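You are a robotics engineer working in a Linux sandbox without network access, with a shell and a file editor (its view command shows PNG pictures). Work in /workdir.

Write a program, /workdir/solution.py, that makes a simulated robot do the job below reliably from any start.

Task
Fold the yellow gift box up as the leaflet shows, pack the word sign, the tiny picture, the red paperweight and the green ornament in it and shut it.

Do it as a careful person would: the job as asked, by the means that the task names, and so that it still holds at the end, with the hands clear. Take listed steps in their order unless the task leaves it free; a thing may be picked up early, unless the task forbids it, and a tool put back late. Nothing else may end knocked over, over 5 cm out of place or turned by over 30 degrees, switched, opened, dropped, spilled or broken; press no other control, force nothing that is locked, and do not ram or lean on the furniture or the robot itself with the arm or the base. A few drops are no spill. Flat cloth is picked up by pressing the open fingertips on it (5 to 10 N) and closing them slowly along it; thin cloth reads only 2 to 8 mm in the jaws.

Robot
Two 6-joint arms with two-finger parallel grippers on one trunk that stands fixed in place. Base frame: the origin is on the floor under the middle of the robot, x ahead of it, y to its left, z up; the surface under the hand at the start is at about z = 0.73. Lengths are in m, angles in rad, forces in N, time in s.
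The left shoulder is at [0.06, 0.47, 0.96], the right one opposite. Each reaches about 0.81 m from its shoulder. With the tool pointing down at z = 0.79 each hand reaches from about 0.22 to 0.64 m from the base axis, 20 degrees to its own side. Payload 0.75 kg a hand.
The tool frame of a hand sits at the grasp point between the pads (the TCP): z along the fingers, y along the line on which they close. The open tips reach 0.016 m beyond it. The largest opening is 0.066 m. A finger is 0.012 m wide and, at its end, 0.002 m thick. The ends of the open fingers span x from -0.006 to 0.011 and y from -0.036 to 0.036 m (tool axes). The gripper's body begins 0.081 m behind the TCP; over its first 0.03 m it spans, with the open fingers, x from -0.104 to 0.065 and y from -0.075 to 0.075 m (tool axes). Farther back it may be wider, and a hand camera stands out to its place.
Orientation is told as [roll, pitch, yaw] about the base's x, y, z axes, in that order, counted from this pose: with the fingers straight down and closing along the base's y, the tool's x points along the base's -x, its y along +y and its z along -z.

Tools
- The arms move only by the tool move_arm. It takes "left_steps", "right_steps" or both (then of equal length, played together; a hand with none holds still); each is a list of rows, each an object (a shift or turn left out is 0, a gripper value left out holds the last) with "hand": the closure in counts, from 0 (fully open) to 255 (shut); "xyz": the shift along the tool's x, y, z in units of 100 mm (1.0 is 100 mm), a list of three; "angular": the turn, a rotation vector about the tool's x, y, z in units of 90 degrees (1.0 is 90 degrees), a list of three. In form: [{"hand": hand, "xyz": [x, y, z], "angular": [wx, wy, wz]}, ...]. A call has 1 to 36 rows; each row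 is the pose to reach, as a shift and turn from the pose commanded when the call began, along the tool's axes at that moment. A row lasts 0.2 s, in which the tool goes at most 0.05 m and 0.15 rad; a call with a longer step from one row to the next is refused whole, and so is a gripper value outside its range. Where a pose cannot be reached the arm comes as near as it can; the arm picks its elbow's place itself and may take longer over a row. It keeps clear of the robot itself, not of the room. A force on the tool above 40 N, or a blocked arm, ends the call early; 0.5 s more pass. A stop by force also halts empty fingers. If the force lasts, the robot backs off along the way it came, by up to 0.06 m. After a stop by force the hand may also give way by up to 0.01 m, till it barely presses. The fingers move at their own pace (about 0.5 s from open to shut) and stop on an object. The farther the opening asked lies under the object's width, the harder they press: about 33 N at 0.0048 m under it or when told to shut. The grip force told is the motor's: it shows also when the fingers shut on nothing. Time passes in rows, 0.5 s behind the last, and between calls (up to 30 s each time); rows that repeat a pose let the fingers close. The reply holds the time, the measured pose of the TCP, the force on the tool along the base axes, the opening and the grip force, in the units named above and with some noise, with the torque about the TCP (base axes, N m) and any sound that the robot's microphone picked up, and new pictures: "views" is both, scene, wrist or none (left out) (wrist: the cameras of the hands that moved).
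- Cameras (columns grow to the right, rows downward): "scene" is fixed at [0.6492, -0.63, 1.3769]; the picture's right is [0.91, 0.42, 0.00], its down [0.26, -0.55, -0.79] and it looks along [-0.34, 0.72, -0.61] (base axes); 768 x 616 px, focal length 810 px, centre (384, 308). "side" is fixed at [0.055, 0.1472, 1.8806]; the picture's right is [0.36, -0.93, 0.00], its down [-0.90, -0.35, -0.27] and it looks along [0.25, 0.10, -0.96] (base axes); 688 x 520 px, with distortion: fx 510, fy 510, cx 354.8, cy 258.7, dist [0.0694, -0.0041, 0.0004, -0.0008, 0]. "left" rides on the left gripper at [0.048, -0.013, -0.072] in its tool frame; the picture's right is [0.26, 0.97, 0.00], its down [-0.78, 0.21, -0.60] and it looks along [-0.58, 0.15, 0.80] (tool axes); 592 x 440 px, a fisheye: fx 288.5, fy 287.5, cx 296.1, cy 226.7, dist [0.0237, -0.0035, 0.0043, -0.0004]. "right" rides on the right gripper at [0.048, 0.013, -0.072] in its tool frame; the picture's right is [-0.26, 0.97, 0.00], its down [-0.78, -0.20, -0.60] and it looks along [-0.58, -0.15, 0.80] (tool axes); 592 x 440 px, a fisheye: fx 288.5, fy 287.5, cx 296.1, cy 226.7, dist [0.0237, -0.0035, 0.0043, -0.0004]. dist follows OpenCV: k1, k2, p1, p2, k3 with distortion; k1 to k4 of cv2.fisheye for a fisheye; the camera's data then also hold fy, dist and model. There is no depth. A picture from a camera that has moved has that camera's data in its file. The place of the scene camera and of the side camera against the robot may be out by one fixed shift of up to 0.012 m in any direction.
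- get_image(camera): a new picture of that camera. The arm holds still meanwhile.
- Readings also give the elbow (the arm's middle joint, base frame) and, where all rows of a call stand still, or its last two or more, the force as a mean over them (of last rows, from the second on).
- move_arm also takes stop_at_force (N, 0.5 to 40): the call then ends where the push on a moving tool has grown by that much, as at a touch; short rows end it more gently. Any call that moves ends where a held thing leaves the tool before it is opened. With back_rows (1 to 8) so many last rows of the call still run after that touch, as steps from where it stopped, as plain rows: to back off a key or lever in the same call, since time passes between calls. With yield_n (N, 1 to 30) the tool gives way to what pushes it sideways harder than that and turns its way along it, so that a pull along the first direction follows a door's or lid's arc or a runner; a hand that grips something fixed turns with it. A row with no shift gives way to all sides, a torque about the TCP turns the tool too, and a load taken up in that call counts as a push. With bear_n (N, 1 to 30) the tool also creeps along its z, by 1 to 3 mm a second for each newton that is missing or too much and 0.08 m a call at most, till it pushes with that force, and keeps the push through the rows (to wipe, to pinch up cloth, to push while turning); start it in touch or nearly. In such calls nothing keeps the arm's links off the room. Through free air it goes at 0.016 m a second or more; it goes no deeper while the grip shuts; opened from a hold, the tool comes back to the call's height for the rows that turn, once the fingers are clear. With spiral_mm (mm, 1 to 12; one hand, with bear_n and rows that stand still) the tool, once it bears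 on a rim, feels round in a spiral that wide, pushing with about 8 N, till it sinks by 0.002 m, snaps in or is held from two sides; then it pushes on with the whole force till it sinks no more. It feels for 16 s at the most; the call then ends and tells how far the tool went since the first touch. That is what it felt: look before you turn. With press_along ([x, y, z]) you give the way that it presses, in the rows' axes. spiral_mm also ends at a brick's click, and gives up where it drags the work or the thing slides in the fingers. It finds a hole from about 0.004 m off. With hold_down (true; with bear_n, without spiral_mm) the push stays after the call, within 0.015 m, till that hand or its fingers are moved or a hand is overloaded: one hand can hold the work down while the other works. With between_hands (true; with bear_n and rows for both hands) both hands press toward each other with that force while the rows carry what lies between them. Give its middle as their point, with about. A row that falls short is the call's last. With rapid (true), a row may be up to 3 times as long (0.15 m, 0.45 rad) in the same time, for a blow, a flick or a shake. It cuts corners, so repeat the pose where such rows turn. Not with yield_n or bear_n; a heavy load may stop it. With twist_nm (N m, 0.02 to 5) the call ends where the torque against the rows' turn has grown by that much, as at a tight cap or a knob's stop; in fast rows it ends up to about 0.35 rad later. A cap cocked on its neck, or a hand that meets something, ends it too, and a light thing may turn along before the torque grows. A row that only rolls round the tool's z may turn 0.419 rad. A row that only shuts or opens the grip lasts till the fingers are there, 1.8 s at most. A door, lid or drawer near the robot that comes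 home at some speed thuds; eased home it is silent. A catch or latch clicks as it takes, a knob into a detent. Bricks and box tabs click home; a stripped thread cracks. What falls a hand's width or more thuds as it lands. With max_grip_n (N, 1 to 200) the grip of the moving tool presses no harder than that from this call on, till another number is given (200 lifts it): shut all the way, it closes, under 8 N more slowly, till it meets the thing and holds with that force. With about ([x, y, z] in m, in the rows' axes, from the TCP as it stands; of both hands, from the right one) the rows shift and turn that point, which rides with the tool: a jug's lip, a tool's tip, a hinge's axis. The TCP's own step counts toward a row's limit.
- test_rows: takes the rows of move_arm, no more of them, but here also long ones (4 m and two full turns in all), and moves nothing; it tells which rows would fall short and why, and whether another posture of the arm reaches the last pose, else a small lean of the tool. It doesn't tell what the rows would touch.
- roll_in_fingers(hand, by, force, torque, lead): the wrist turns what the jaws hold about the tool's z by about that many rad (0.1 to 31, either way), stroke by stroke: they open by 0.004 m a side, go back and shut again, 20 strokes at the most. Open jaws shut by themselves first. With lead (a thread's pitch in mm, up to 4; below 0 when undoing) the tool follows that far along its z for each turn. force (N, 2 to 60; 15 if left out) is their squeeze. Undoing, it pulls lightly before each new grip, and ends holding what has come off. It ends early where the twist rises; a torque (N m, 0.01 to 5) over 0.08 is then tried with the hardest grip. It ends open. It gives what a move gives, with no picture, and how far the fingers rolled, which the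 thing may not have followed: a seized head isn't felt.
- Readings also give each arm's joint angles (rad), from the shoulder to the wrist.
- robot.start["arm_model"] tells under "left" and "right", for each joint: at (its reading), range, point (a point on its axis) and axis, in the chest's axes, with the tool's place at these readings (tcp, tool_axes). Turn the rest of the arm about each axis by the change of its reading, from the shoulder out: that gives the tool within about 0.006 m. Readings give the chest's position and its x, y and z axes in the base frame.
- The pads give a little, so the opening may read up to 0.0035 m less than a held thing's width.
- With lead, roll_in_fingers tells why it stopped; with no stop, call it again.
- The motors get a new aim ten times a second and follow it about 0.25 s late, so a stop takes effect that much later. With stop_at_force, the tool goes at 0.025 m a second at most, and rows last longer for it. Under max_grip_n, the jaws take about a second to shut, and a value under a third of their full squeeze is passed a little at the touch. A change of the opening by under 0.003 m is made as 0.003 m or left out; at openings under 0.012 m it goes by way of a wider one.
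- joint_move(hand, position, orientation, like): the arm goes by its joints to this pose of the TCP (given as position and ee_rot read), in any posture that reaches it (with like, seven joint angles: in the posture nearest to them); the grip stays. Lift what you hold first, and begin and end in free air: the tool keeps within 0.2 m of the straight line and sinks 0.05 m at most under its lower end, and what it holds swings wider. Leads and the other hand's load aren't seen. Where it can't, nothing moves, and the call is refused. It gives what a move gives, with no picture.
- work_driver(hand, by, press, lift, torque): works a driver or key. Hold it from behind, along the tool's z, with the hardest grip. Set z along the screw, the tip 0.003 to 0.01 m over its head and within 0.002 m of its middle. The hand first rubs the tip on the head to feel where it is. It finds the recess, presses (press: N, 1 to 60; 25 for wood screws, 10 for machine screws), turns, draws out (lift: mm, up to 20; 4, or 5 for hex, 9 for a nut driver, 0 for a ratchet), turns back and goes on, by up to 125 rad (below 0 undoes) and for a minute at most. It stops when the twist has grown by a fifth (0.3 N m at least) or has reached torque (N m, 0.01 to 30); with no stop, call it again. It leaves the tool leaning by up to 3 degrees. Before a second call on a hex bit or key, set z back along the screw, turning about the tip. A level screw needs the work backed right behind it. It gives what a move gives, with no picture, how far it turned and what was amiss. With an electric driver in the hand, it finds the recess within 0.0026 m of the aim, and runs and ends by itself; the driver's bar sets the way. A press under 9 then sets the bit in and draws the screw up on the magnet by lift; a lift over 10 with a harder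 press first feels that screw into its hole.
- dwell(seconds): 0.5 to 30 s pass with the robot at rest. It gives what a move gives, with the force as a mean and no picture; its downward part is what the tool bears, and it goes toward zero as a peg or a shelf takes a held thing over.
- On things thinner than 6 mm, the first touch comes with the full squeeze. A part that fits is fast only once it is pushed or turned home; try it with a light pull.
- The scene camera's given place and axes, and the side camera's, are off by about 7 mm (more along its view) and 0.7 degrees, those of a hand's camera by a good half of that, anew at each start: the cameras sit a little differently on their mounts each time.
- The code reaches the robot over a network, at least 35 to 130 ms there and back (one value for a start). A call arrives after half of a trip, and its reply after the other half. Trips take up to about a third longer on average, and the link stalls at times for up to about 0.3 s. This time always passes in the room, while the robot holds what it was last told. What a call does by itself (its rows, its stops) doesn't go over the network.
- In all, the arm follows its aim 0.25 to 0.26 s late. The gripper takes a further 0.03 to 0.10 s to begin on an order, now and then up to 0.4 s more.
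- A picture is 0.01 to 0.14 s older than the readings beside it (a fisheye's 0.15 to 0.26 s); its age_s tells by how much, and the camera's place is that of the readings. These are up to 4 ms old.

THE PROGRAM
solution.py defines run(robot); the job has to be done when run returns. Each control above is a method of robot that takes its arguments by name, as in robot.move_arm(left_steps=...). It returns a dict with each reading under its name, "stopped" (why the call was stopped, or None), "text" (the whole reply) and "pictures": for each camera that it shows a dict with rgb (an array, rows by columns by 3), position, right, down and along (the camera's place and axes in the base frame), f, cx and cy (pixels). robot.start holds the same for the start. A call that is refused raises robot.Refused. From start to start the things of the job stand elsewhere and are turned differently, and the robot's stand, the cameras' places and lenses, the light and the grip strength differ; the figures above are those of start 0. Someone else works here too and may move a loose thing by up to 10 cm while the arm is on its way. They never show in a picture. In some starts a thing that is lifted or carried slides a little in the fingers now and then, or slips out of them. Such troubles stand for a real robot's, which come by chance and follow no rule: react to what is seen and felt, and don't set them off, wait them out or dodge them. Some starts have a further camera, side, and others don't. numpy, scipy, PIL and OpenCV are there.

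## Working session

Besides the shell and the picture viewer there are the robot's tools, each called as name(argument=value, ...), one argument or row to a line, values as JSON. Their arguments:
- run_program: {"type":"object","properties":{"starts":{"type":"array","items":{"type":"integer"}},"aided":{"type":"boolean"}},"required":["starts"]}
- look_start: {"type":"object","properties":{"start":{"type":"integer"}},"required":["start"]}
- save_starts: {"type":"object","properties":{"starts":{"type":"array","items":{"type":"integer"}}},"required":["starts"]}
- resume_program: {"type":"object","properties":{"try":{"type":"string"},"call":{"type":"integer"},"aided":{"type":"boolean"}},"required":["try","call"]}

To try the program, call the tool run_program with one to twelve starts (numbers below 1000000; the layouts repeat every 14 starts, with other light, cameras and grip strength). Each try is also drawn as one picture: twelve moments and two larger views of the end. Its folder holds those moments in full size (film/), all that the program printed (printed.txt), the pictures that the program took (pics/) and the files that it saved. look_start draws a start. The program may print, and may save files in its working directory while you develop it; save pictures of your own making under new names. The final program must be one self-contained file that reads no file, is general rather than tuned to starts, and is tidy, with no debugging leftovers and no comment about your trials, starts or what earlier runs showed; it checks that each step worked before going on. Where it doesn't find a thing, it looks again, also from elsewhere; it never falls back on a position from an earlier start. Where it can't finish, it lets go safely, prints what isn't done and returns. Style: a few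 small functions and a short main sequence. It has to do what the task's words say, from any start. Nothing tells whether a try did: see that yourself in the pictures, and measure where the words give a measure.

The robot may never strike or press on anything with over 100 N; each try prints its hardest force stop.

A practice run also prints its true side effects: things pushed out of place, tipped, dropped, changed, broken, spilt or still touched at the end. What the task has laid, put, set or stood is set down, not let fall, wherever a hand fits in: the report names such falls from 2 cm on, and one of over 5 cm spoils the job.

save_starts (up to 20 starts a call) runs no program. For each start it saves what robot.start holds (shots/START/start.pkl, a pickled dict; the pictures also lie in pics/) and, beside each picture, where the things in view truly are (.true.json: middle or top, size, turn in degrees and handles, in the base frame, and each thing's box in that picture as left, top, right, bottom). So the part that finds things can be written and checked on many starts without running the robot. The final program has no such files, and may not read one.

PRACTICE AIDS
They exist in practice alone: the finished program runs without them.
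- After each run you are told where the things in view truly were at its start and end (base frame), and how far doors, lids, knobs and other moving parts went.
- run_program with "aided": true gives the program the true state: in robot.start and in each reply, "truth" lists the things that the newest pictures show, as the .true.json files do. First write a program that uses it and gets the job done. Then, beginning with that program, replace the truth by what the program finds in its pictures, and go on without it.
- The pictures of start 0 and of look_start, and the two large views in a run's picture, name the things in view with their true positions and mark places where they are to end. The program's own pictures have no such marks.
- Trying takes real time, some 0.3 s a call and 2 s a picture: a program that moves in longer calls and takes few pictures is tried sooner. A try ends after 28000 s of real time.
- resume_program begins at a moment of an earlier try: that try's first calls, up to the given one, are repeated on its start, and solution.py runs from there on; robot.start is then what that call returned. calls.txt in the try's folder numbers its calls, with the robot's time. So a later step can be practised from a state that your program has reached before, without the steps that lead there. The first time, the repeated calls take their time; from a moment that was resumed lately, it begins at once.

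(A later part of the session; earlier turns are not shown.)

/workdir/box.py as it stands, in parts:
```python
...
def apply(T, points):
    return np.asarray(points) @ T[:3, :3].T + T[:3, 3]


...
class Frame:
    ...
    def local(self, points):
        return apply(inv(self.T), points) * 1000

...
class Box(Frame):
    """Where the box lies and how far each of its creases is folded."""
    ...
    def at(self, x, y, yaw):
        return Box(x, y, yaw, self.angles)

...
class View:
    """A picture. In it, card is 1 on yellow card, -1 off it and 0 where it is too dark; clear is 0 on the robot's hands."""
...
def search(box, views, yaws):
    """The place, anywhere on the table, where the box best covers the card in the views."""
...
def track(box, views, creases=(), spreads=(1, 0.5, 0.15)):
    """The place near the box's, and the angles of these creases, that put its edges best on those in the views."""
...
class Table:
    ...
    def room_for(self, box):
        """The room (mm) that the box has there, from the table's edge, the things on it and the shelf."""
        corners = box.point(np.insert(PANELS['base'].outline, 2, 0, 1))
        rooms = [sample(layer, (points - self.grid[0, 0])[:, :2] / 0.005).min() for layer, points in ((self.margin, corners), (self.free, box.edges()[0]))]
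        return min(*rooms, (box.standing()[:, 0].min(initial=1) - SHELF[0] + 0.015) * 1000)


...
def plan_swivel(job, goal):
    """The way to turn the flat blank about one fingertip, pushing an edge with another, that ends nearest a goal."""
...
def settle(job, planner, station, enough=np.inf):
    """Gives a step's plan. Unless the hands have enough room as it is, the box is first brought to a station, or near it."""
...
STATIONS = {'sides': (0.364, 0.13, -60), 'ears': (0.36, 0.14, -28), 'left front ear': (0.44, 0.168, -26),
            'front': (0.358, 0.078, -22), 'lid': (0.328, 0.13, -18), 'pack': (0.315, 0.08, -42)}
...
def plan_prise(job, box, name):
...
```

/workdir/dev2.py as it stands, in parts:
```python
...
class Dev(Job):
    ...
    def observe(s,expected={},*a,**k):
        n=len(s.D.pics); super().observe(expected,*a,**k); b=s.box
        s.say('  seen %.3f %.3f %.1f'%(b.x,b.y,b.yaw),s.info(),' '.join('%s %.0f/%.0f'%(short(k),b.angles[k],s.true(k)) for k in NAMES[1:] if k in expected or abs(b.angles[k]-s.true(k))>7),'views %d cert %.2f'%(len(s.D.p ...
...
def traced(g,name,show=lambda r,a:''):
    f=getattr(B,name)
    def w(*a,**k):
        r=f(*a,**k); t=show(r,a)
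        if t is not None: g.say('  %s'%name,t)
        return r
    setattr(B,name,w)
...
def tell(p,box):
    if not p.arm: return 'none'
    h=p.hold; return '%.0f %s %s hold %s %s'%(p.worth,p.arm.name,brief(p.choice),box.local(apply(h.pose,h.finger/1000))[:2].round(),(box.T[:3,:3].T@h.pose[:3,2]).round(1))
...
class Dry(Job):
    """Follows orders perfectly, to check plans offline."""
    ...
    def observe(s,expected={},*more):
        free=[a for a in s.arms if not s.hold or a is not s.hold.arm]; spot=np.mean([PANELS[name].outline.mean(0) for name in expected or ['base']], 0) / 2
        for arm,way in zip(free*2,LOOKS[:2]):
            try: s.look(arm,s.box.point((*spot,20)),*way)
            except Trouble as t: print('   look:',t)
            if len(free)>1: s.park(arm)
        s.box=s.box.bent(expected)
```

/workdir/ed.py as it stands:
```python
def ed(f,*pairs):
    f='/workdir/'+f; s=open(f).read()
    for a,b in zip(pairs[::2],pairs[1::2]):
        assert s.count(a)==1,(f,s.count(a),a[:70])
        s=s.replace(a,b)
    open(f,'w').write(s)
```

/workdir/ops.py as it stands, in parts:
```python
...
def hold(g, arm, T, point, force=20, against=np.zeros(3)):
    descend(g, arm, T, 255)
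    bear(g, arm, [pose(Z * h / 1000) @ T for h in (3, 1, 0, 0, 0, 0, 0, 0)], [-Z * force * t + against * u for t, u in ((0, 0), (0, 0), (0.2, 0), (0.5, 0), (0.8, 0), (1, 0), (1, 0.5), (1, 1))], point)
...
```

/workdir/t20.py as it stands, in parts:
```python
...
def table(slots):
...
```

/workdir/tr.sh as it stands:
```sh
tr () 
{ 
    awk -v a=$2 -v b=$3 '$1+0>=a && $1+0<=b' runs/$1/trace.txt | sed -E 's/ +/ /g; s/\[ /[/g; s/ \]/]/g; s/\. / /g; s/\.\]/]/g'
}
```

View /workdir/runs/095_start111/film.png

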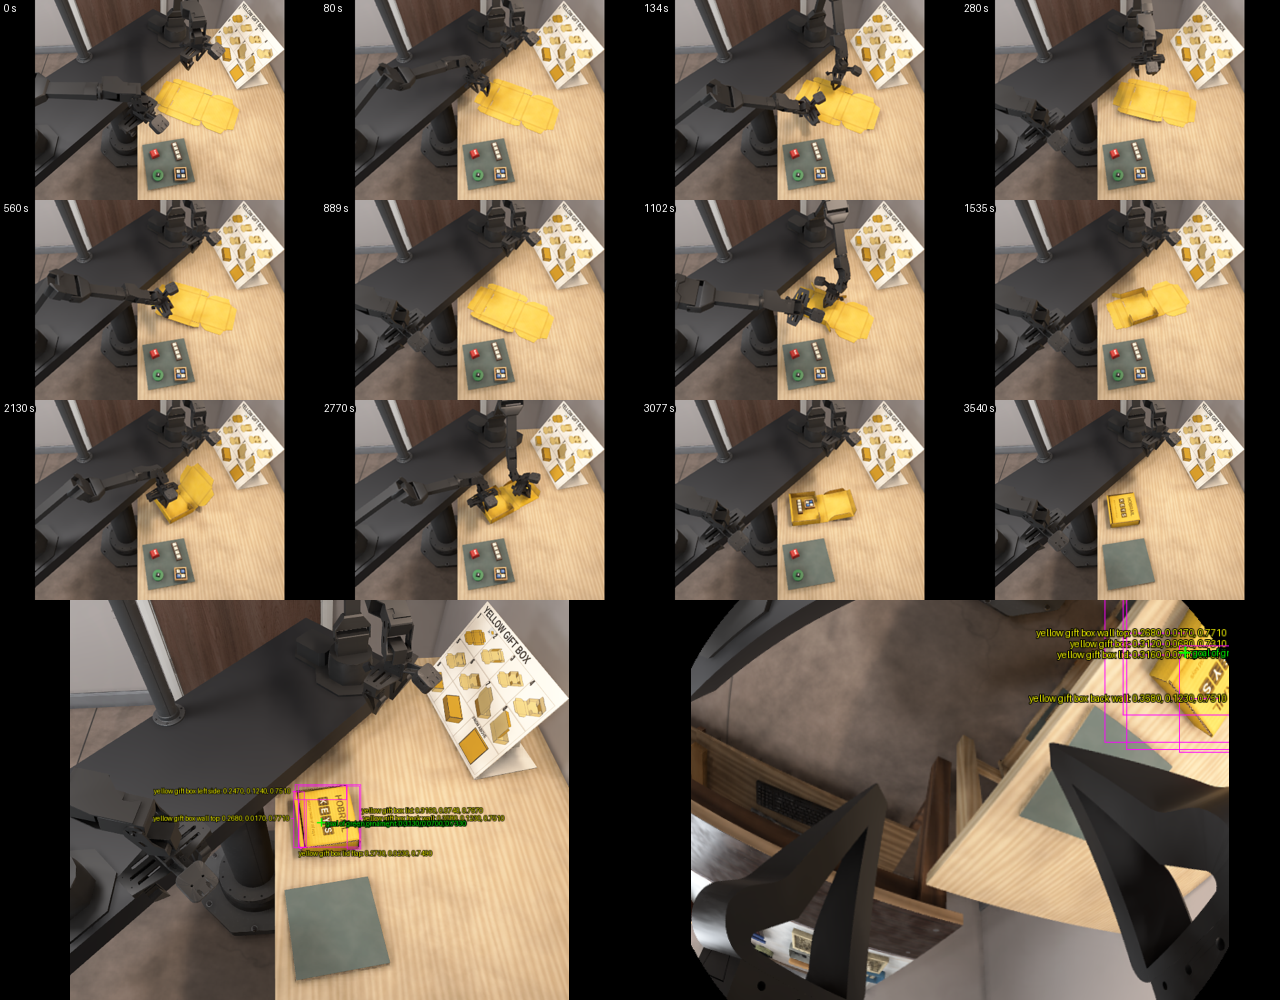

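```bash
cd /workdir && python3 - <<'EOF'
import cv2,numpy as np,glob
ims=[]
for s in (101,102,104,105,108,109,110,111,112,113):
    im=cv2.imread(sorted(glob.glob('runs/095_start%d/film/*'%s))[-1]); 
    b,g,r=np.moveaxis(im.astype(int),-1,0); m=np.uint8((r-b>95)&(g-b>75)); n,lab,st,c=cv2.connectedComponentsWithStats(m); k=1+st[1:,4].argmax(); x,y=c[k].astype(int)
    im=cv2.copyMakeBorder(im,120,120,120,120,0)[y:y+240,x:x+240]; im=cv2.resize(im,(360,360),interpolation=cv2.INTER_CUBIC); cv2.putText(im,str(s),(5,25),0,.8,(0,0,255),2); ims.append(im)
cv2.imwrite('pics/m.png',np.vstack([np.hstack(ims[:5]),np.hstack(ims[5:])]))
EOF
head -5 runs/095_start111/calls.txt | cut -c1-200; ls runs/095_start111 runs/095_start111/pics | head -14; ls runs/095_start111/pics | wc -l
```

```text
1 2.7 s move_arm
2 5.6 s move_arm
3 5.8 s get_image
4 6.0 s get_image
5 10.3 s move_arm
runs/095_start111:
calls.txt
film
film.png
pics
printed.txt
solution.py

runs/095_start111/pics:
000_left.json
000_left.png
000_right.json
000_right.png
000_scene.json
272
```

View /workdir/pics/m.png

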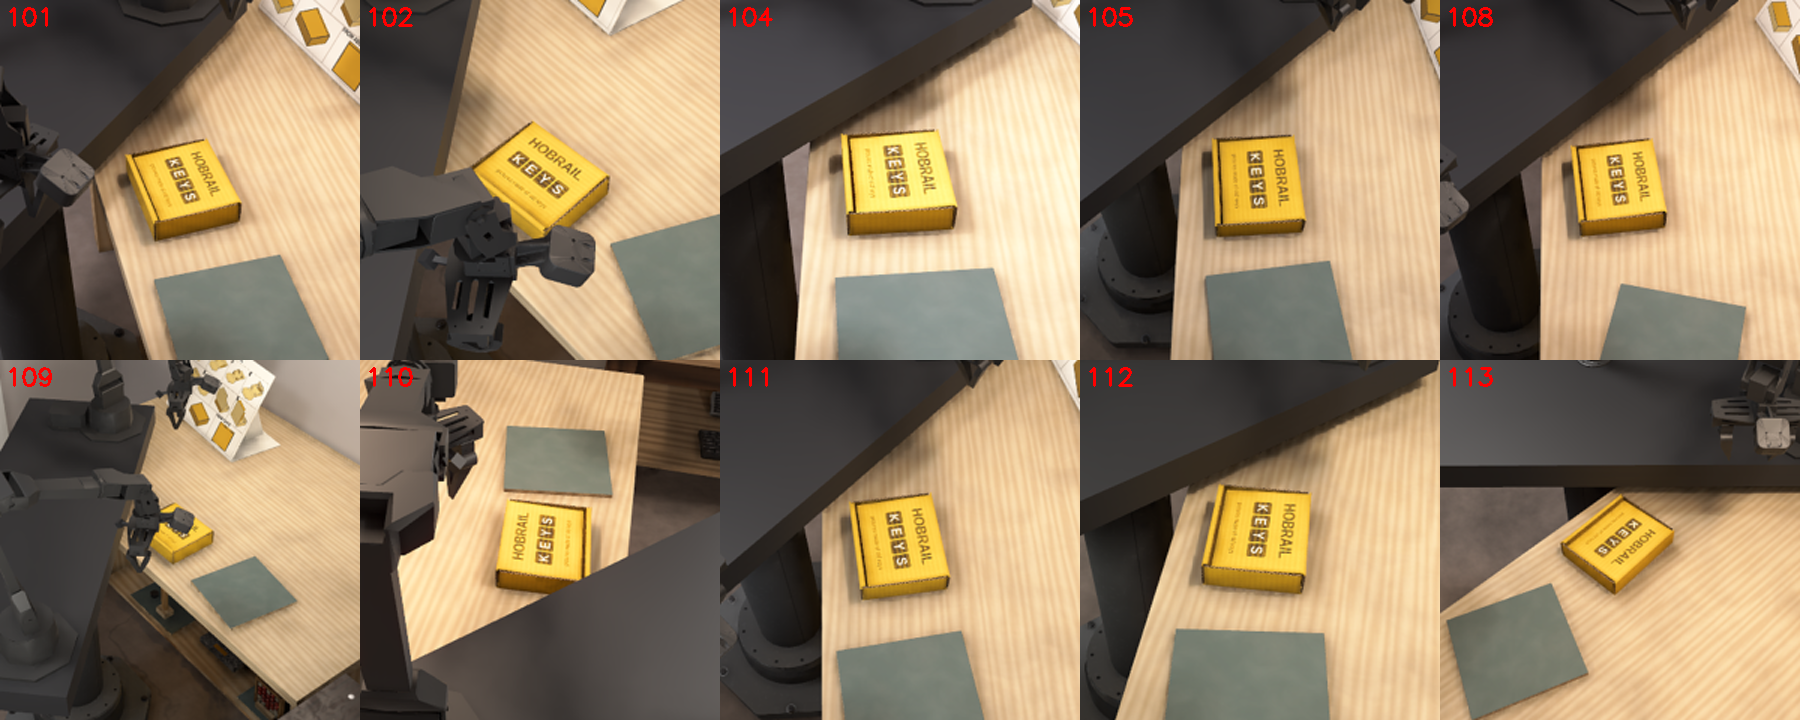

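```bash
cd /workdir && cat runs/095_start111/pics/000_left.json | cut -c1-600; ls runs/095_start111/pics | grep png | head -50 | xargs; for s in 101 102 104 105 108 109 110 111 112 113; do echo -n "$s: "; awk '{t=$2; if ($4=="dwell") printf "%s(%.0f) ", $1, t-p; p=t}' runs/095_start$s/calls.txt; echo; done; grep -n get_image runs/095_start111/calls.txt | head -44 | awk '{printf "%s ",$1}'
```

```text
{"position": [0.3222, 0.1818, 1.1005], "right": [-0.2522, 0.9676, 0.0145], "down": [0.7834, 0.1954, 0.5901], "along": [0.5682, 0.1601, -0.8072], "f": 288.5, "cx": 296.1, "cy": 226.7, "fy": 287.5, "dist": [0.0237, -0.0035, 0.0043, -0.0004], "model": "fisheye", "age_s": 0.185}
000_left.png 000_right.png 000_scene.png 000_side.png 004_scene.png 005_side.png 007_left.png 010_left.png 013_left.png 016_left.png 019_left.png 022_left.png 026_right.png 029_right.png 032_right.png 035_right.png 038_right.png 041_right.png 1000_right.png 1002_right.png 1004_right.png 1006_right.png 1008_right.png 1010_right.png 1013_right.png 1015_right.png 1017_right.png 1019_right.png 101_left.png 1032_left.png 1033_right.png 1041_left.png 1044_right.png 1047_right.png 1049_right.png 1051_right.png 105_right.png 1064_left.png 1065_right.png 1073_left.png 1076_right.png 1080_right.png 1082_right.png 1084_right.png 1097_left.png 1098_right.png 1106_left.png 1109_right.png 1112_right.png 1114_right.png
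101: 99(9) 146(9) 180(21) 216(21) 255(16) 281(16) 307(16) 347(16) 392(21) 479(11) 518(11) 554(11) 590(11) 645(11) 679(11) 911(11) 943(26) 953(21) 
102: 100(9) 147(9) 183(21) 214(21) 257(16) 283(16) 309(16) 349(16) 394(21) 481(11) 520(11) 577(11) 613(10) 647(11) 681(11) 929(11) 960(26) 970(21) 
104: 100(9) 184(9) 220(21) 252(21) 296(16) 322(16) 348(16) 390(16) 435(21) 522(11) 559(11) 595(11) 631(11) 686(11) 720(11) 952(11) 983(26) 993(21) 
105: 65(8) 154(9) 190(21) 222(21) 261(16) 301(16) 326(16) 352(16) 393(16) 438(20) 527(11) 564(11) 600(10) 657(11) 691(10) 725(11) 955(11) 986(26) 996(20) 
108: 100(9) 148(9) 185(21) 216(21) 257(16) 282(16) 308(16) 349(16) 394(21) 481(11) 520(11) 556(11) 592(11) 626(11) 681(11) 997(11) 1028(26) 1038(21) 
109: 61(8) 110(8) 146(20) 194(21) 241(16) 267(16) 293(16) 333(16) 378(20) 466(10) 503(11) 539(10) 575(10) 609(10) 643(11) 873(11) 904(26) 914(20) 925(26) 929(20) 
110: 100(9) 148(9) 184(20) 233(21) 273(16) 298(16) 323(16) 349(16) 390(16) 435(20) 528(10) 565(10) 601(11) 658(10) 692(11) 726(11) 1001(10) 1032(26) 1042(20) 
111: 64(9) 350(9) 387(21) 419(21) 462(16) 488(16) 514(16) 554(16) 599(21) 686(11) 723(11) 759(11) 816(11) 850(11) 884(11) 1115(11) 1146(26) 1156(21) 
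112: 99(9) 147(9) 185(21) 230(21) 271(16) 297(16) 323(16) 364(16) 409(21) 503(11) 546(11) 583(11) 640(11) 674(11) 708(11) 971(11) 1002(26) 1012(20) 1023(26) 1027(21) 
113: 176(9) 262(9) 296(21) 328(21) 368(16) 394(16) 420(16) 461(16) 506(21) 644(11) 681(11) 718(11) 754(11) 788(10) 843(11) 1075(11) 1106(26) 1116(20) 
3:3 4:4 6:6 8:8 10:10 12:12 14:14 16:16 19:19 21:21 23:23 25:25 27:27 29:29 76:76 79:79 113:113 116:116 153:153 156:156 191:191 194:194 230:230 233:233 269:269 272:272 275:275 278:278 314:314 317:317 362:362 365:365 396:396 399:399 429:429 432:432 435:435 447:447 450:450 474:474 477:477 499:499 502:502 525:525 
```

```bash
cd /workdir && cat > t38.py <<'EOF'
import json,glob,sys,cv2,numpy as np,pickle,re
import box as B
from box import *
def load(f):
    p=json.load(open(f[:-4]+'.json')); p['rgb']=cv2.imread(f)[...,::-1].copy(); return p
def files(s): return sorted(glob.glob('runs/095_start%d/pics/*.png'%s),key=lambda f:int(f.split('/')[-1].split('_')[0]))
if __name__=='__main__':
  for s,a,b in eval(sys.argv[1]):
    o=''; box=Box(.35,.1,-50,{})
    for f in files(s):
        n=int(f.split('/')[-1].split('_')[0])
        if a<=n<=b and 'right' in f:
            v=View(load(f),[]); box=search(box,[v],range(-100,0,3)); box=track(box,[v]); o+=' %d:(%.0f %.0f %.0f)'%(n,box.x*1000,box.y*1000,box.yaw)
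    print(s,o)
EOF
python3 t38.py "[(111,40,470),(113,40,400),(104,40,300),(105,40,280)]"
```

```text
111  41:(365 209 -77) 105:(342 246 -79) 147:(348 249 -72) 193:(379 218 -88) 234:(348 223 -77) 276:(345 221 -74) 318:(346 229 -67) 324:(347 228 -67) 365:(350 187 -78) 416:(369 186 -82) 452:(358 184 -84)
113  42:(274 42 -53) 89:(308 36 -72) 132:(285 54 -65) 178:(307 57 -66) 231:(290 57 -72) 271:(303 59 -66) 323:(280 68 -65) 356:(322 39 -59) 392:(310 34 -50)
104  40:(340 167 -9) 43:(339 173 -8) 90:(382 152 -56) 146:(381 148 -56) 187:(376 130 -64) 239:(374 129 -66) 276:(375 128 -65)
105  41:(352 193 -57) 105:(339 195 -59) 153:(366 154 -78) 205:(362 152 -80) 242:(365 149 -80) 277:(358 181 -90)
```

```bash
cd /workdir && cat > t39.py <<'EOF'
from dev2 import *
for lay,ang,P in ((13,{'right side':16},[(362,204,-74),(339,242,-76),(345,245,-69),(376,214,-85),(345,219,-74),(342,217,-71),(344,224,-64)]),(1,{},[(292,93,-47),(308,36,-72),(285,54,-65)])):
  for p in P:
    g=Dry(lay); g.box=Box(p[0]/1000,p[1]/1000,p[2],ang); goal=g.box.at(*STATIONS['sides']); t=time.time()
    w=plan_prise(g,g.box,'left side' if ang else 'right side').worth
    try:
        r=plan_swivel(g,goal); e=r.choice[0][-1]
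        print(p,'prise %.0f'%w,'room %.0f'%g.table.room_for(g.box),'| w%.0f %s piv %s to %.0f %.0f %.0f push %s in %s'%(r.worth,r.arm.name,g.box.local(apply(r.hold.pose,r.hold.finger/1000))[:2].round(),e.x*1000,e.y*1000,e.yaw,g.box.local(apply(r.choice[1][1],r.choice[3]/1000)).round(),r.choice[2]),(g.box.T[:3,:3].T@r.choice[1][0][:3,2]).round(2),'t%.0f'%(time.time()-t))
    except Trouble as t: print(p,t)
EOF
python3 t39.py; python3 - <<'EOF'
import cv2,numpy as np,glob
fs=[f for f in sorted(glob.glob('/workdir/runs/095_start111/pics/*.png'),key=lambda f:int(f.split('/')[-1].split('_')[0])) if 100<int(f.split('/')[-1].split('_')[0])<330 and 'left' in f]
ims=[]
for f in fs[:8]:
    im=cv2.resize(cv2.imread(f),(444,330)); cv2.putText(im,f.split('/')[-1],(5,20),0,.7,(0,0,255),2); ims.append(im)
while len(ims)<8: ims.append(ims[0]*0)
cv2.imwrite('/workdir/pics/m.png',np.vstack([np.hstack(ims[:4]),np.hstack(ims[4:])]))
EOF
```

```text
(362, 204, -74) prise 0 room 87 | w17 left piv [  60. -135.] to 382 174 -88 push [-115.  160.    0.] in [ 1. -0. -0.] [-0.5   0.   -0.87] t22
(339, 242, -76) prise 0 room 55 | w17 left piv [ 50. -90.] to 362 202 -102 push [-114.  160.    0.] in [ 1. -0. -0.] [-0.5  -0.   -0.87] t18
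(345, 245, -69) prise 0 room 35 | w10 left piv [  60. -135.] to 380 189 -95 push [-114.  160.    0.] in [ 1. -0. -0.] [-0.5  -0.   -0.87] t9
(376, 214, -85) prise 0 room 91 | w13 left piv [  60. -135.] to 389 181 -99 push [-115.  160.    0.] in [ 1. -0. -0.] [-0.34 -0.   -0.94] t29
(345, 219, -74) prise 0 room 72 | w9 left piv [  60. -135.] to 371 175 -94 push [-115.  160.    0.] in [ 1. -0. -0.] [-0.5   0.   -0.87] t6
(342, 217, -71) prise 0 room 66 | w14 left piv [  60. -135.] to 370 174 -91 push [-114.  160.    0.] in [ 1. -0. -0.] [-0.5   0.   -0.87] t5
(344, 224, -64) prise 0 room 49 | w18 left piv [  60. -135.] to 384 171 -90 push [-114.  160.    0.] in [ 1. -0. -0.] [-0.5  -0.   -0.87] t5Traceback (most recent call last):
  File "/workdir/t39.py", line 4, in <module>
    g=Dry(lay); g.box=Box(p[0]/1000,p[1]/1000,p[2],ang); goal=g.box.at(*STATIONS['sides']); t=time.time()
  File "/workdir/dev2.py", line 107, in __init__
    super().__init__(Stub(1)); s.box,s.table=pickle.load(open('/workdir/tables.pkl','rb'))[n]; s.table.tall=[p+unit(p.mean(0)*(1,1,0))/3*(p[0,2]-TABLE) for p in s.table.tall]; s.around=s.table.tall+s.table.low; s.calls=0; s.heard='click'; s.near=60
                                             ~~~~~~~~~~~~~~~~~~~~~~~~~~~~~~~~~~~~~~~~~~~~~^^^
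KeyError: 1
```

View /workdir/pics/m.png

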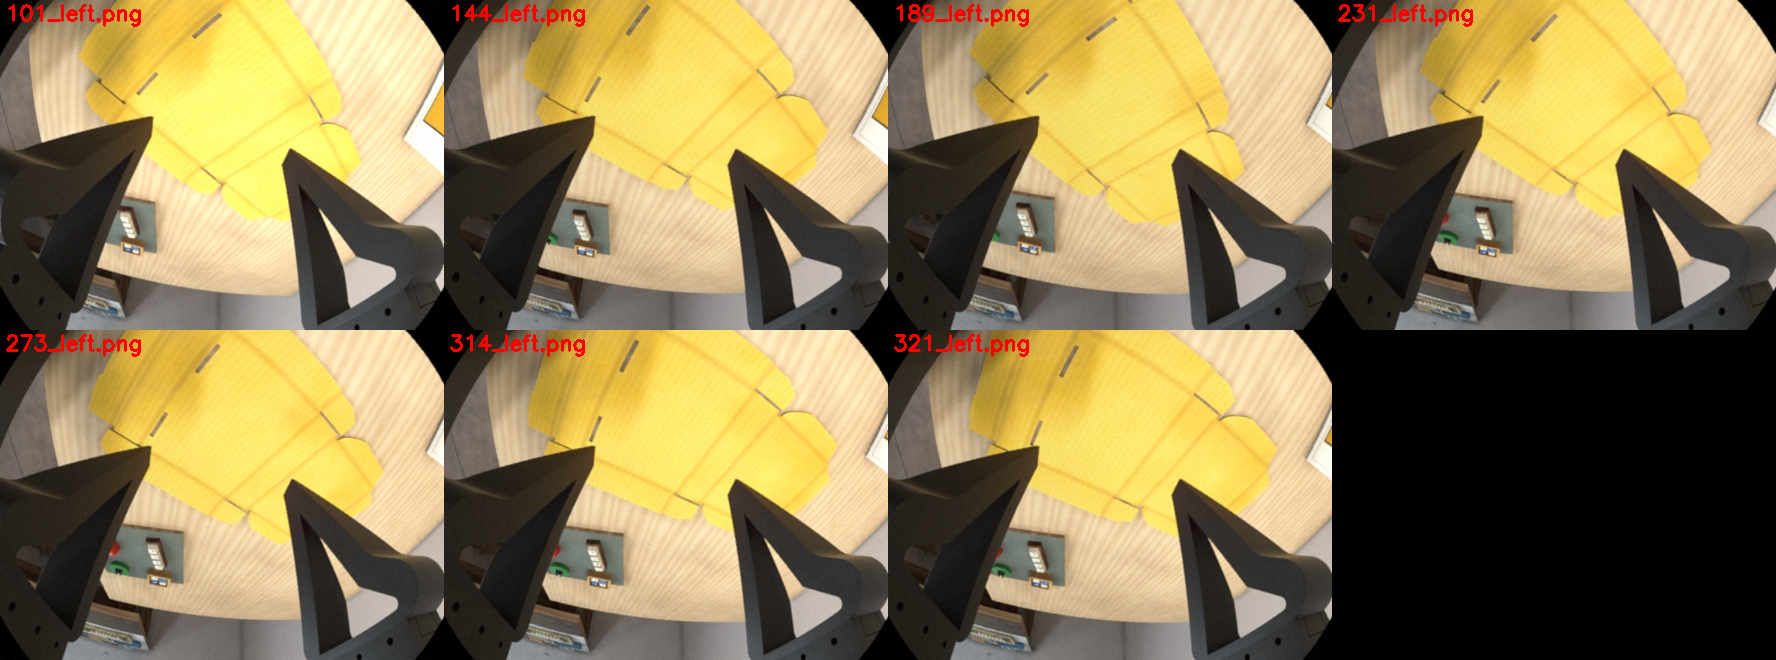

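```bash
cd /workdir && cat full_dev.py && sed -n 1,103p dev2.py | cut -c1-260
```

```text
import sys; sys.path.insert(0,'/workdir')
from dev2 import *
def main(g):
    g.survey(); B.fold_sides(g); B.fold_ears(g); B.fold_front_wall(g); B.fold_lid(g); B.pack(g); B.shut(g); g.peek('end')
def run(robot): drive(robot,main)
"""Development wrapper: logs estimates against the truth, saves state for resuming."""
import pickle, copy, traceback, time, sys, os
import box as B
from box import *
np.set_printoptions(precision=3,suppress=True,linewidth=200)
TRUE={'front':'front wall','top':'wall top','inner':'inner wall','back':'back wall','lid':'lid','tuck':'lid flap','left wing':'left lid wing','right wing':'right lid wing'}
def short(n): return {'lid':'LID','tuck':'TK','front':'FW','back':'BW','top':'WT','inner':'IW'}.get(n) or ''.join(w[0] for w in n.split()).upper()
class Dev(Job):
    def __init__(s,robot,run=None):
        super().__init__(robot); s.D=D=type('D',(),{})(); D.log=[]; D.truth={}; D.pics=[]; D.n=0; D.time=robot.start['time']; D.out=open('log.txt','w'); D.tr=open('trace.txt','w'); D.reply=robot.start; D.t0=time.time(); D.peek=True; D.spent=[0,0]
        if run:
            L=pickle.load(open('/workdir/runs/%s/log.pkl'%run,'rb')); t=robot.start['time']
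            k=max(i for i in range(len(L)) if abs(L[i]['time']-t)<=min(abs(l['time']-t) for l in L)+1e-6); D.log=L[:k+1]
            s.__dict__.update(pickle.loads(L[k]['state'])); s.table,s.around=[l for l in D.log if l.get('table')][-1]['table']; D.truth=L[k]['truth']; D.n=L[k]['n']; s.say('restored',k,L[k]['time'],t,L[k].get('tag'))
        else: s.note(robot.start)
    def say(s,*a): print(*a,file=s.D.out,flush=True); print(*a,file=s.D.tr,flush=True)
    def state(s): return pickle.dumps({k:v for k,v in s.__dict__.items() if k not in('robot','D','table','around')})
    def note(s,r):
        D=s.D; D.time=r.get('time',D.time)
        for t in r.get('truth',[]): D.truth[t['name'].replace('yellow gift box ','')]=t
    def mark(s,tag,quiet=False):
        D=s.D; D.log.append(dict(time=D.time,n=D.n,state=s.state(),truth=dict(D.truth),tag=tag,table=(s.table,s.around) if s.table and not any(l.get('table') and l['table'][0] is s.table for l in D.log) else None))
        if not quiet: s.say('== %s: call %d, %.0f s, real %.0f (moves %.0f pics %.0f)'%(tag,D.n,D.time,time.time()-D.t0,*D.spent))
    def call(s,control,**kw):
        D=s.D; t=time.time(); r=super().call(control,**kw); D.spent[control=='get_image']+=time.time()-t; D.n+=1; s.note(r)
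        if control=='get_image':
            for cam,p in r['pictures'].items():
                with open('pics.stream','ab') as f: pickle.dump(dict(n=D.n,cam=cam,picture={**p,'rgb':cv2.imencode('.png',p['rgb'])[1]},state=s.state(),truth=dict(D.truth)),f)
                D.pics.append(0)
        else:
            D.reply=r; extra=[l for l in r['text'].split('\n') if not l.strip().startswith(('left_','right_','time','chest','left joints','right joints','stops so far','hardest press'))]
            if 1:
                for a in s.arms:
                    if a.name+'_steps' in kw:
                        R=s.box.T[:3,:3].T; f=[s.box.local(a.point((0,k*a.opening/2,16))).round(1) for k in (1,-1)]
                        print('%d %s r%d'%(D.n,a.name[0],len(kw[a.name+'_steps'])),*f[:1+(a.opening>1)],'F',(R@r[a.name+'_wrist_force']).round(),'o %.1f g %.1f'%(a.opening,r[a.name+'_grasp_force']),'miss',(R@(a.pose[:3,3]-a.chain(a.goal+a.offset)[0][:3,3])*100
            if extra: s.say('   >> call %d'%D.n,' | '.join(extra)[:200])
        return r
    def play(s,orders,**kw):
        N=max(map(len,orders.values())); m=1e9
        for i in list(range(0,N,3))+[N-1]:
            H=[np.vstack(a.hull((orders[a][min(i,len(orders[a])-1)]-a.load-a.sag if a in orders else a.q)+a.offset)) for a in s.arms]; m=min(m,distance(cloud(H[0]),H[1]))
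        if m<10: s.say('   !! hands within %.0f mm at call %d'%(m,s.D.n))
        return super().play(orders,**kw)
    def true(s,n):
        t=s.D.truth.get(TRUE.get(n,n)) or s.D.truth.get(n+' wall'); return t['now'] if t and 'now' in t else np.nan
    def angles(s,names=NAMES[1:]): return ' '.join('%s%.0f'%(short(n),s.true(n)) for n in names if abs(s.true(n))>.5)
    def info(s):
        t=s.D.truth.get('yellow gift box'); return '(%.3f %.3f %.1f tilt %s)'%(*t['centre'][:2],t['yaw'],t['tilt']) if t else ''
    def peek(s,tag=''):
        if s.D.peek and s.D.truth: s.call('get_image',camera='scene'); s.say('  ',tag,s.angles(),s.info(),'open %.1f %.1f'%(s.left.opening,s.right.opening))
    def wait(s,seconds):
        super().wait(seconds)
        if seconds>10 or getattr(s.D,'peek_all',0): s.peek('held')
    def survey(s):
        super().survey(); s.say('survey',round(s.box.x,3),round(s.box.y,3),round(s.box.yaw,1),s.info(),len(s.table.board)); s.mark('survey')
    def observe(s,expected={},*a,**k):
        n=len(s.D.pics); super().observe(expected,*a,**k); b=s.box
        s.say('  seen %.3f %.3f %.1f'%(b.x,b.y,b.yaw),s.info(),' '.join('%s %.0f/%.0f'%(short(k),b.angles[k],s.true(k)) for k in NAMES[1:] if k in expected or abs(b.angles[k]-s.true(k))>7),'views %d cert %.2f'%(len(s.D.pics)-n,B.last_cert),'call %d'%s.D.n); s.
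    def save(s): pickle.dump(s.D.log,open('log.pkl','wb')); f=open('pics.stream','ab+'); f.seek(0); pickle.dump([pickle.load(f) for _ in s.D.pics],open('pics.pkl','wb')); os.remove('pics.stream')
def traced(g,name,show=lambda r,a:''):
    f=getattr(B,name)
    def w(*a,**k):
        r=f(*a,**k); t=show(r,a)
        if t is not None: g.say('  %s'%name,t)
        return r
    setattr(B,name,w)
def stepped(g,name):
    f=getattr(B,name)
    def w(job,*a):
        g.mark('%s %s'%(name,a[0] if a and isinstance(a[0],str) else ''))
        try: return f(job,*a)
        except Trouble as t: g.say('  TROUBLE',t,[(x.name,x.lineno) for x in traceback.extract_tb(t.__traceback__)[1:4]]); raise
    setattr(B,name,w)
def brief(c):
    if isinstance(c,np.ndarray): return str(c[:,2].round(1))+'x%+.0f'%c[2,0] if c.shape==(3,3) else ''
    if isinstance(c,tuple): return ','.join(map(brief,c))
    if isinstance(c,Flap): return 'y%.0f'%c.crease[1]
    return str(c) if isinstance(c,(int,float)) else ''
def tell(p,box):
    if not p.arm: return 'none'
    h=p.hold; return '%.0f %s %s hold %s %s'%(p.worth,p.arm.name,brief(p.choice),box.local(apply(h.pose,h.finger/1000))[:2].round(),(box.T[:3,:3].T@h.pose[:3,2]).round(1))
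def instrument(g):
    import importlib
    cert=B.certainty
    def c(*a): B.last_cert=cert(*a); return B.last_cert
    B.certainty=c; B.print=lambda *a:(g.say('  PRINT',*a),print(*a))
    traced(g,'settle',lambda r,a:tell(r,g.box))
    def gift(r,a):
        p=g.gifts[a[1]]; t=g.D.truth.get(a[1]); l=g.box.local(p.point((0,0,0)))
        return '%s %.2f f%d err(%.0f %.0f) in box (%.0f %.0f %.0f) call %d'%(a[1],p.score,p.floor,(p.x-t['centre'][0])*1e3,(p.y-t['centre'][1])*1e3,l[0],l[1],p.yaw-g.box.yaw,g.D.n) if t else a[1]
    traced(g,'find_gift',gift)
    for n in ('swivel','prise_side','mash_wing','move_gift','draw_nearer','fold_side','fold_ear','fold_front','stand_front','latch_front','carry','raise_lid','turn_flap','mash_flap','pack_gift','shut_lid','swing_lid','tuck_in'):
        if hasattr(B,n): stepped(g,n)
def drive(robot,main,run=None):
    import importlib; keep=dict(B.__dict__)
    g=Dev(robot,run); instrument(g)
    try: main(g); g.mark('end')
    except Exception as e: g.say('FAILED',repr(e),[(f.name,f.lineno) for f in traceback.extract_tb(e.__traceback__)]); print('FAILED',repr(e))
    finally: g.save(); B.__dict__.update(keep)
class Stub:
    Refused=KeyError
    def __init__(s,n): s.start=pickle.load(open('/workdir/shots/%d/start.pkl'%n,'rb'))
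```

```bash
cd /workdir && python3 - <<'EOF'
from ed import ed
ed('dev2.py',"""    def observe(s,expected={},*a,**k):
        n=len(s.D.pics); super().observe(expected,*a,**k); b=s.box""","""    def observe(s,*a):
        n=len(s.D.pics); super().observe(*a); b=s.box; expected=a[0] if a else {}""",
"""    traced(g,'settle',lambda r,a:tell(r,g.box))
""","""    traced(g,'settle',lambda r,a:tell(r,g.box))
    traced(g,'plan_swivel',lambda r,a:'%.0f %s piv %s to %.3f %.3f %.0f push %s goal %.3f %.3f %.0f'%(r.worth,r.arm.name,g.box.local(apply(r.hold.pose,r.hold.finger/1000))[:2].round(),r.choice[0][-1].x,r.choice[0][-1].y,r.choice[0][-1].yaw,g.box.local(r.choice[1][0][:3,3]).round(),a[1].x,a[1].y,a[1].yaw))
""")
import pickle
from dev2 import *
from t18 import restore
T=pickle.load(open('tables.pkl','rb')); print(sorted(T))
EOF
cat > t40.py <<'EOF'
from dev2 import *
from multiprocessing import Pool
def f(a):
    lay,p,ang=a; g=Dry(lay); g.box=Box(p[0]/1000,p[1]/1000,p[2],ang); o=[str(a)]; keep=dict(B.__dict__); t=time.time()
    def sw(job,goal,moves):
        r=plan_swivel(job,goal); job.box=e=r.choice[0][-1]; o.append('w%.0f%s piv %s -> %.0f %.0f %.0f (goal %.0f %.0f %.0f)'%(r.worth,r.arm.name[0],Box(*[getattr(r.choice[0][0],k) for k in('x','y','yaw')],{}).local(apply(r.hold.pose,r.hold.finger/1000))[:2].round(),e.x*1000,e.y*1000,e.yaw,goal.x*1000,goal.y*1000,goal.yaw))
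    B.swivel=sw; g.let_go=g.observe=lambda:None
    try: o.append('done %.0f'%settle(g,lambda box:plan_prise(g,box,'left side' if ang else 'right side'),STATIONS['sides'],17).worth)
    except Trouble as e: o.append(str(e))
    B.__dict__.update(keep); return '\n   '.join(o)+' t%.0f'%(time.time()-t)
if __name__=='__main__':
    R={'right side':16}
    for r in Pool(2).map(f,[(13,(339,242,-76),R),(13,(376,214,-85),R),(13,(345,219,-74),R),(13,(362,204,-74),R)],1): print(r)
EOF
timeout 500 python3 t40.py
```

```text
[0, 2, 3, 4, 5, 6, 7, 8, 9, 10, 11, 13]
(13, (339, 242, -76), {'right side': 16})
   w17l piv [ 50. -90.] -> 362 202 -102 (goal 364 130 -60)
   w10l piv [50. 45.] -> 349 192 -88 (goal 364 130 -60)
   w15l piv [  60. -135.] -> 357 173 -96 (goal 364 130 -60)
   done 20 t60
(13, (376, 214, -85), {'right side': 16})
   w13l piv [  60. -135.] -> 389 181 -99 (goal 364 130 -60)
   w11l piv [50. 45.] -> 365 153 -67 (goal 364 130 -60)
   done 26 t35
(13, (345, 219, -74), {'right side': 16})
   w9l piv [  60. -135.] -> 371 175 -94 (goal 364 130 -60)
   done 20 t10
(13, (362, 204, -74), {'right side': 16})
   w17l piv [  60. -135.] -> 382 174 -88 (goal 364 130 -60)
   w13l piv [50. 45.] -> 368 155 -68 (goal 364 130 -60)
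   done 24 t22
```

```bash
cd /workdir && grep -n "swivel\|seen\|settle\|prise" runs/094_start37/log.txt | head -32 | cut -c1-170; . ./tr.sh; n=$(grep "== swivel" runs/094_start37/log.txt | sed -n 1p | sed -E 's/.*call ([0-9]+).*/\1/'); tr 094_start37 $n $((n+34)) | cut -c1-110
```

```text
3:== prise_side right side: call 30, 97 s, real 321 (moves 232 pics 37)
4:== swivel : call 30, 97 s, real 326 (moves 232 pics 37)
5:  seen 0.374 0.132 -47.0 (0.366 0.132 -46.0 tilt 0)  views 2 cert 0.94 call 68
6:== swivel : call 68, 183 s, real 924 (moves 823 pics 40)
7:  seen 0.376 0.130 -47.1 (0.367 0.131 -46.0 tilt 0)  views 2 cert 0.94 call 105
8:== swivel : call 105, 270 s, real 990 (moves 882 pics 42)
9:  seen 0.375 0.129 -47.9 (0.367 0.130 -47.0 tilt 0)  views 2 cert 0.95 call 142
10:== swivel : call 142, 354 s, real 1054 (moves 941 pics 44)
11:  seen 0.375 0.129 -48.3 (0.367 0.130 -48.0 tilt 0)  views 2 cert 0.93 call 179
12:== swivel : call 179, 440 s, real 1123 (moves 1001 pics 46)
13:  seen 0.376 0.128 -49.0 (0.367 0.128 -48.0 tilt 0)  views 2 cert 0.94 call 216
14:  TROUBLE there is no place where both hands reach the box [('prise_side', 1250), ('w', 64), ('settle', 1192)]
16:  seen 0.375 0.128 -49.2 (0.367 0.128 -48.0 tilt 0) LS -1/0 RS -0/0 views 2 cert 0.94 call 222
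17:== prise_side right side: call 222, 556 s, real 1224 (moves 1075 pics 51)
18:== swivel : call 222, 556 s, real 1226 (moves 1075 pics 51)
19:  seen 0.376 0.127 -49.4 (0.367 0.128 -49.0 tilt 0)  views 2 cert 0.93 call 260
20:== swivel : call 260, 657 s, real 1305 (moves 1143 pics 54)
21:  seen 0.372 0.126 -53.3 (0.363 0.126 -52.0 tilt 0)  views 2 cert 0.94 call 297
22:  settle 21 left 25,1,1 hold [102.  25.] [-0.3  0.6 -0.8]
23:  seen 0.370 0.123 -53.4 (0.361 0.124 -53.0 tilt 0) LS 1/1 RS 16/16 views 2 cert 0.94 call 348
24:== prise_side left side: call 348, 871 s, real 1613 (moves 1423 pics 66)
25:  settle 27 right -50,1,1 hold [-102.  -50.] [ 0.4 -0.2 -0.9]
26:  seen 0.369 0.118 -55.4 (0.361 0.119 -55.0 tilt 0) LS 16/15 RS 21/21 views 2 cert 0.93 call 395
28:  settle 25 left y30,[ 0.6  0.  -0.8]x+0 hold [10.  0.] [-0.3  0.6 -0.8]
30:  seen 0.370 0.121 -55.2 (0.362 0.122 -55.0 tilt 0) LS 94/95 LFE -41/-40 LBE -39/-40 views 2 cert 0.91 call 424
32:  settle 19 right y-30,[-0.4  0.2 -0.9]x+0 hold [-10.  20.] [ 0.3 -0.6 -0.8]
34:  seen 0.372 0.121 -55.3 (0.363 0.121 -55.0 tilt 0) RS 95/95 RFE -41/-42 RBE -43/-42 views 2 cert 0.90 call 457
37:  seen 0.361 0.141 -27.9 (0.352 0.142 -27.0 tilt 0)  views 2 cert 0.79 call 473
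38:  settle 23 right [ 0.3  0.7 -0.7]x-1 hold [-0. 20.] [ 0.1 -0.1 -1. ]
40:  seen 0.361 0.141 -28.0 (0.352 0.142 -27.0 tilt 0) RS 87/86 RFE 91/92 views 2 cert 0.89 call 501
42:  settle 25 left [ 0.2 -0.6 -0.8]x-1 hold [  0. -20.] [-0.   0.6 -0.8]
44:  seen 0.361 0.143 -28.0 (0.353 0.143 -27.0 tilt 0) RS 89/90 RBE 91/91 views 2 cert 0.89 call 527
30 r r17 [66.7 -445.9 234.4] [91 -507.2 234.1] F [5 7 1] o 65.9 g 0.1 miss [-0.3 1.1 0.2]
31 l r11 [-98.3 0.6 78] F [1 -0 4] o 0.0 g 23.5 miss [1.1 2.5 -1]
32 l r7 [-100.1 -0.7 23.6] F [-1 -0 3] o 0.0 g 23.5 miss [-0.7 1.2 -0.4]
33 l r4 [-100.8 -1.5 8.8] F [-5 3 3] o 0.0 g 23.2 miss [-1.3 0.4 -0.2]
34 l r9 [-98.1 -2.4 4.3] F [-3 3 20] o 0.0 g 23.7 miss [1.2 -0.5 0.2]
35 r r18 [93.8 -134.2 76.3] F [-4 -11 3] o 0.0 g 25.9 miss [-0.1 -1.3 -1.6]
36 r r7 [94.1 -132.4 23.5] F [-3 -9 4] o 0.0 g 25.9 miss [0.1 0.3 0.4]
37 r r5 [94 -132.7 8.1] F [-4 -12 4] o 0.0 g 25.6 miss [-0 0.1 0.1]
38 r r6 [94 -133 2.9] F [-5 -20 13] o 0.0 g 25.9 miss [0 -0.1 1.9]
39 r r2 [93.8 -132.3 3.1] F [3 7 -5] o 0.0 g 25.6 miss [-0.2 0.5 0.9]
40 r r2 [93.7 -131.9 3.6] F [2 6 -6] o 0.0 g 25.4 miss [-0.3 0.9 1]
41 r r2 [84 -132.6 2.9] F [7 14 -6] o 0.0 g 25.9 miss [-0.1 0.2 0.3]
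42 r r2 [82.5 -142.8 3.8] F [7 12 -6] o 0.0 g 26.0 miss [4.9 -1.4 0.7]
43 r r2 [79.1 -151.6 4] F [8 12 -6] o 0.0 g 25.1 miss [8.1 -1.8 0.8]
44 r r2 [72.7 -159.2 4] F [8 12 -6] o 0.0 g 25.5 miss [8.9 -1.4 0.8]
45 r r2 [67 -166.7 3.7] F [8 11 -6] o 0.0 g 25.6 miss [10.6 -1.1 0.5]
46 r r2 [59.7 -174.5 3.5] F [7 10 -6] o 0.0 g 25.6 miss [11.3 -1.6 0.1]
47 r r2 [52.1 -181.7 3.2] F [7 11 -6] o 0.0 g 25.7 miss [11.8 -1.9 -0.4]
48 r r2 [44.6 -188.5 3.3] F [5 8 -2] o 0.0 g 25.3 miss [12.8 -2.1 -0.7]
49 r r2 [35.4 -194.6 3.2] F [6 9 -1] o 0.0 g 25.4 miss [12.5 -2 -1.1]
50 r r2 [27.9 -200.7 3.5] F [5 8 -1] o 0.0 g 25.2 miss [14 -2.3 -1.1]
51 r r2 [18.1 -206.7 3.4] F [4 9 -2] o 0.0 g 25.6 miss [13.5 -2.9 -1.5]
52 r r2 [9.6 -211.6 3.5] F [6 8 -2] o 0.0 g 25.7 miss [14.6 -3 -1.7]
53 r r2 [0.9 -216.1 3.5] F [6 6 0] o 0.0 g 25.8 miss [15.7 -3 -1.9]
54 r r4 [9 -220.1 6] F [-1 10 -7] o 0.0 g 25.8 miss [1.3 0.2 -0.6]
55 r r1 [9 -220.5 5.8] F [0 5 -7] o 0.0 g 25.8 miss [0 -0.4 -0.2]
56 r r7 [10.7 -220.4 75.1] F [1 -1 -6] o 0.0 g 25.6 miss [1.6 -0.2 -0.9]
57 r r5 [109.4 -125.5 76] F [0 0 -6] o 0.0 g 26.0 miss [-0.4 0.1 0.9]
58 r r8 [108.3 -159.7 135.4] F [-5 8 -4] o 0.0 g 25.4 miss [0.6 0.8 -0.2]
59 r r17 [301.7 -307.7 235.3] F [0 8 -1] o 0.0 g 25.2 miss [-2.4 -0.1 1.3]
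60 l r5 [-96.1 -0.6 4.6] F [-8 -0 8] o 0.0 g 23.7 miss [0.4 -0.2 0.1]
61 l r8 [-107.1 -3.6 74] F [8 2 -6] o 0.0 g 23.4 miss [1.5 -0.4 0.6]
62 l r12 [-177.1 47.3 234.1] F [2 -0 -6] o 0.0 g 23.2 miss [0.5 -2.1 0.1]
63 l r18 [-39.6 30.2 156.6] [-33.4 -35.4 156.4] F [-6 -1 1] o 65.9 g 0.1 miss [1.2 0.8 -0]
```

```bash
cd /workdir && . ./tr.sh; for r in "37 149 164" "37 266 284" "41 90 110" "35 85 105" "29 36 58"; do set -- $r; echo "--- $r"; tr 094_start$1 $2 $3 | cut -c1-100 | sed -E 's/ o 0.0 g [0-9.]+//' | awk 'NR%2==1'; done; grep -h "seen\|swivel\|survey 0" runs/094_start29/log.txt | head -6 | cut -c1-100
```

```text
--- 37 149 164
149 r r5 [97.2 -137.8 5.3] F [0 -1 3] miss [1.3 0.3 -0.4]
151 r r2 [96 -136.3 1.6] F [-2 7 -5] miss [0.2 1.7 1.7]
153 r r2 [80 -139.1 2.2] F [5 -4 4] miss [-2 1.5 2.7]
155 r r2 [76.9 -141.8 2.3] F [8 -10 4] miss [2.6 4 3.6]
157 r r2 [70.4 -145.8 2.4] F [9 -10 6] miss [3.9 4.9 4.3]
159 r r2 [64.9 -148.8 2.3] F [10 -10 8] miss [6.5 6.5 4.9]
161 r r2 [58.7 -151.9 2.5] F [11 -10 8] miss [8.5 7.6 5.8]
163 r r2 [52.9 -154.5 2.3] F [11 -10 8] miss [11.1 8.9 6.3]
--- 37 266 284
266 r r7 [98.9 -137.3 22.8] F [-1 2 3] miss [-0.7 0.6 0.8]
268 r r6 [97.9 -135.2 1.8] F [2 -5 8] miss [-1.7 2.6 1.8]
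270 r r2 [91 -137 3] F [10 -13 6] miss [1.4 1 1.8]
272 r r2 [90.4 -138 3.2] F [10 -11 5] miss [5.1 3.2 2.3]
274 r r2 [89.3 -139.3 3.1] F [9 -5 3] miss [8.5 4.9 2.8]
276 r r2 [86.8 -141.7 2.9] F [11 -13 5] miss [10.4 5.6 3]
278 r r2 [84.6 -143.6 3.2] F [9 -6 5] miss [12.5 6.6 3.7]
280 r r2 [81.9 -145.7 2.9] F [11 -10 6] miss [14.5 7.3 3.6]
282 r r2 [79.1 -148 3] F [12 -11 7] miss [16.2 7.7 4.1]
284 r r1 [87 -148.8 6.9] F [-7 15 -6] miss [-0 0 0.2]
--- 41 90 110
90 l r6 [-127.1 162.4 6.2] F [-7 -9 17] miss [2.6 2.3 5.2]
92 l r2 [-127.1 162.9 6.7] F [0 1 -4] miss [2.5 2.7 4.1]
94 l r2 [-115.2 167 6.6] F [-9 -6 7] miss [-1.5 3.3 3.5]
96 l r2 [-101.2 173.1 6.8] F [-9 -8 5] miss [0.1 2.6 3.1]
98 l r2 [-88.8 178.6 7.3] F [-10 -6 5] miss [-0 1.9 3.2]
100 l r2 [-75.3 184.2 7.2] F [-10 -8 6] miss [0.6 1.5 3.2]
102 l r2 [-61.6 189.5 7.6] F [-10 -7 5] miss [1.2 1.7 3.4]
104 l r2 [-48.2 194.8 7.6] F [2 5 4] miss [1.5 2.1 3.4]
106 l r4 [-50.4 198.5 11.8] F [12 11 -7] miss [0.2 0.3 1.1]
108 l r7 [-49.9 199.6 84.4] F [4 3 -5] miss [0.4 1 2.6]
110 l r8 [-93.7 163.6 144.4] F [-9 -14 -1] miss [-0.9 1.1 -0.8]
--- 35 85 105
85 l r7 [-128.7 159.7 23] F [-7 -6 3] miss [0.9 -0.3 0.1]
87 l r6 [-128.3 160.3 3.1] F [-6 -6 12] miss [1.3 0.3 2.1]
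89 l r2 [-118.8 159.3 3.8] F [-10 -4 6] miss [0.9 -0.7 1.6]
91 l r2 [-103.3 166.9 4.5] F [-10 -6 6] miss [-1 0.4 1.9]
93 l r2 [-86.3 173.9 4.1] F [-8 -3 7] miss [-1.7 2 1.9]
95 l r2 [-69 179.1 4.3] F [-13 -5 5] miss [-2.4 2.8 1.7]
97 l r2 [-51.5 182.6 4.2] F [-14 -5 7] miss [-3 3 1.9]
99 l r2 [-31.8 185.8 3.6] F [-13 -5 6] miss [-1.7 3.9 1.4]
101 l r2 [-13.6 187.2 4.7] F [-12 -2 7] miss [-2 4 2.2]
103 l r1 [-20.1 189.6 8.3] F [10 5 -5] miss [-0 0 0.2]
105 l r5 [-129.7 163.7 79.9] F [2 3 -6] miss [0.6 0.3 1.9]
--- 29 36 58
36 l r7 [-125.2 159.2 20.7] F [-6 -2 4] miss [1.1 -0.8 -0.3]
38 l r6 [-124.3 159.2 -0.5] F [-5 -1 9] miss [1.9 -0.7 0.6]
40 l r2 [-115.5 159.7 1.3] F [-11 -1 6] miss [0.7 -0.2 1.1]
42 l r2 [-100.8 177 0.9] F [-13 -3 6] miss [-0.4 -2.8 1.2]
44 l r2 [-83.4 195.2 1] F [-8 -3 6] miss [-0.5 -2.9 1.6]
46 l r2 [-64 213.1 0.7] F [-14 -2 8] miss [-0.4 -1.7 1.7]
48 l r2 [-44.5 227.8 1] F [-13 -3 8] miss [-1.6 -1.7 2.1]
50 l r2 [-22.1 242.3 1] F [-15 -1 7] miss [-1.1 0 2.5]
52 l r2 [0.8 254.7 1] F [-16 -1 8] miss [-1.3 1.9 2.9]
54 l r1 [-5.3 256.5 4] F [12 3 -5] miss [-0.1 0.1 0.4]
56 l r5 [-123.2 158 73.7] F [1 1 -5] miss [0.7 -0.2 0.9]
58 l r16 [-181.5 -13.5 233] F [7 4 2] miss [-0.9 0.4 -1]
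survey 0.297 0.099 -46.9 (0.292 0.093 -47.0 tilt 0) 1969
== swivel : call 30, 102 s, real 319 (moves 235 pics 38)
  seen 0.353 0.120 -75.6 (0.348 0.112 -76.0 tilt 0)  views 2 cert 0.92 call 67
  seen 0.353 0.122 -75.8 (0.349 0.114 -76.0 tilt 0) LS 0/0 RS 2/0 views 2 cert 0.91 call 116
  seen 0.354 0.123 -75.9 (0.349 0.115 -76.0 tilt 0) LS 1/0 RS 1/0 views 2 cert 0.92 call 165
  seen 0.353 0.121 -75.8 (0.349 0.114 -76.0 tilt 0) LS 3/1 RS 17/16 views 2 cert 0.91 call 212
```

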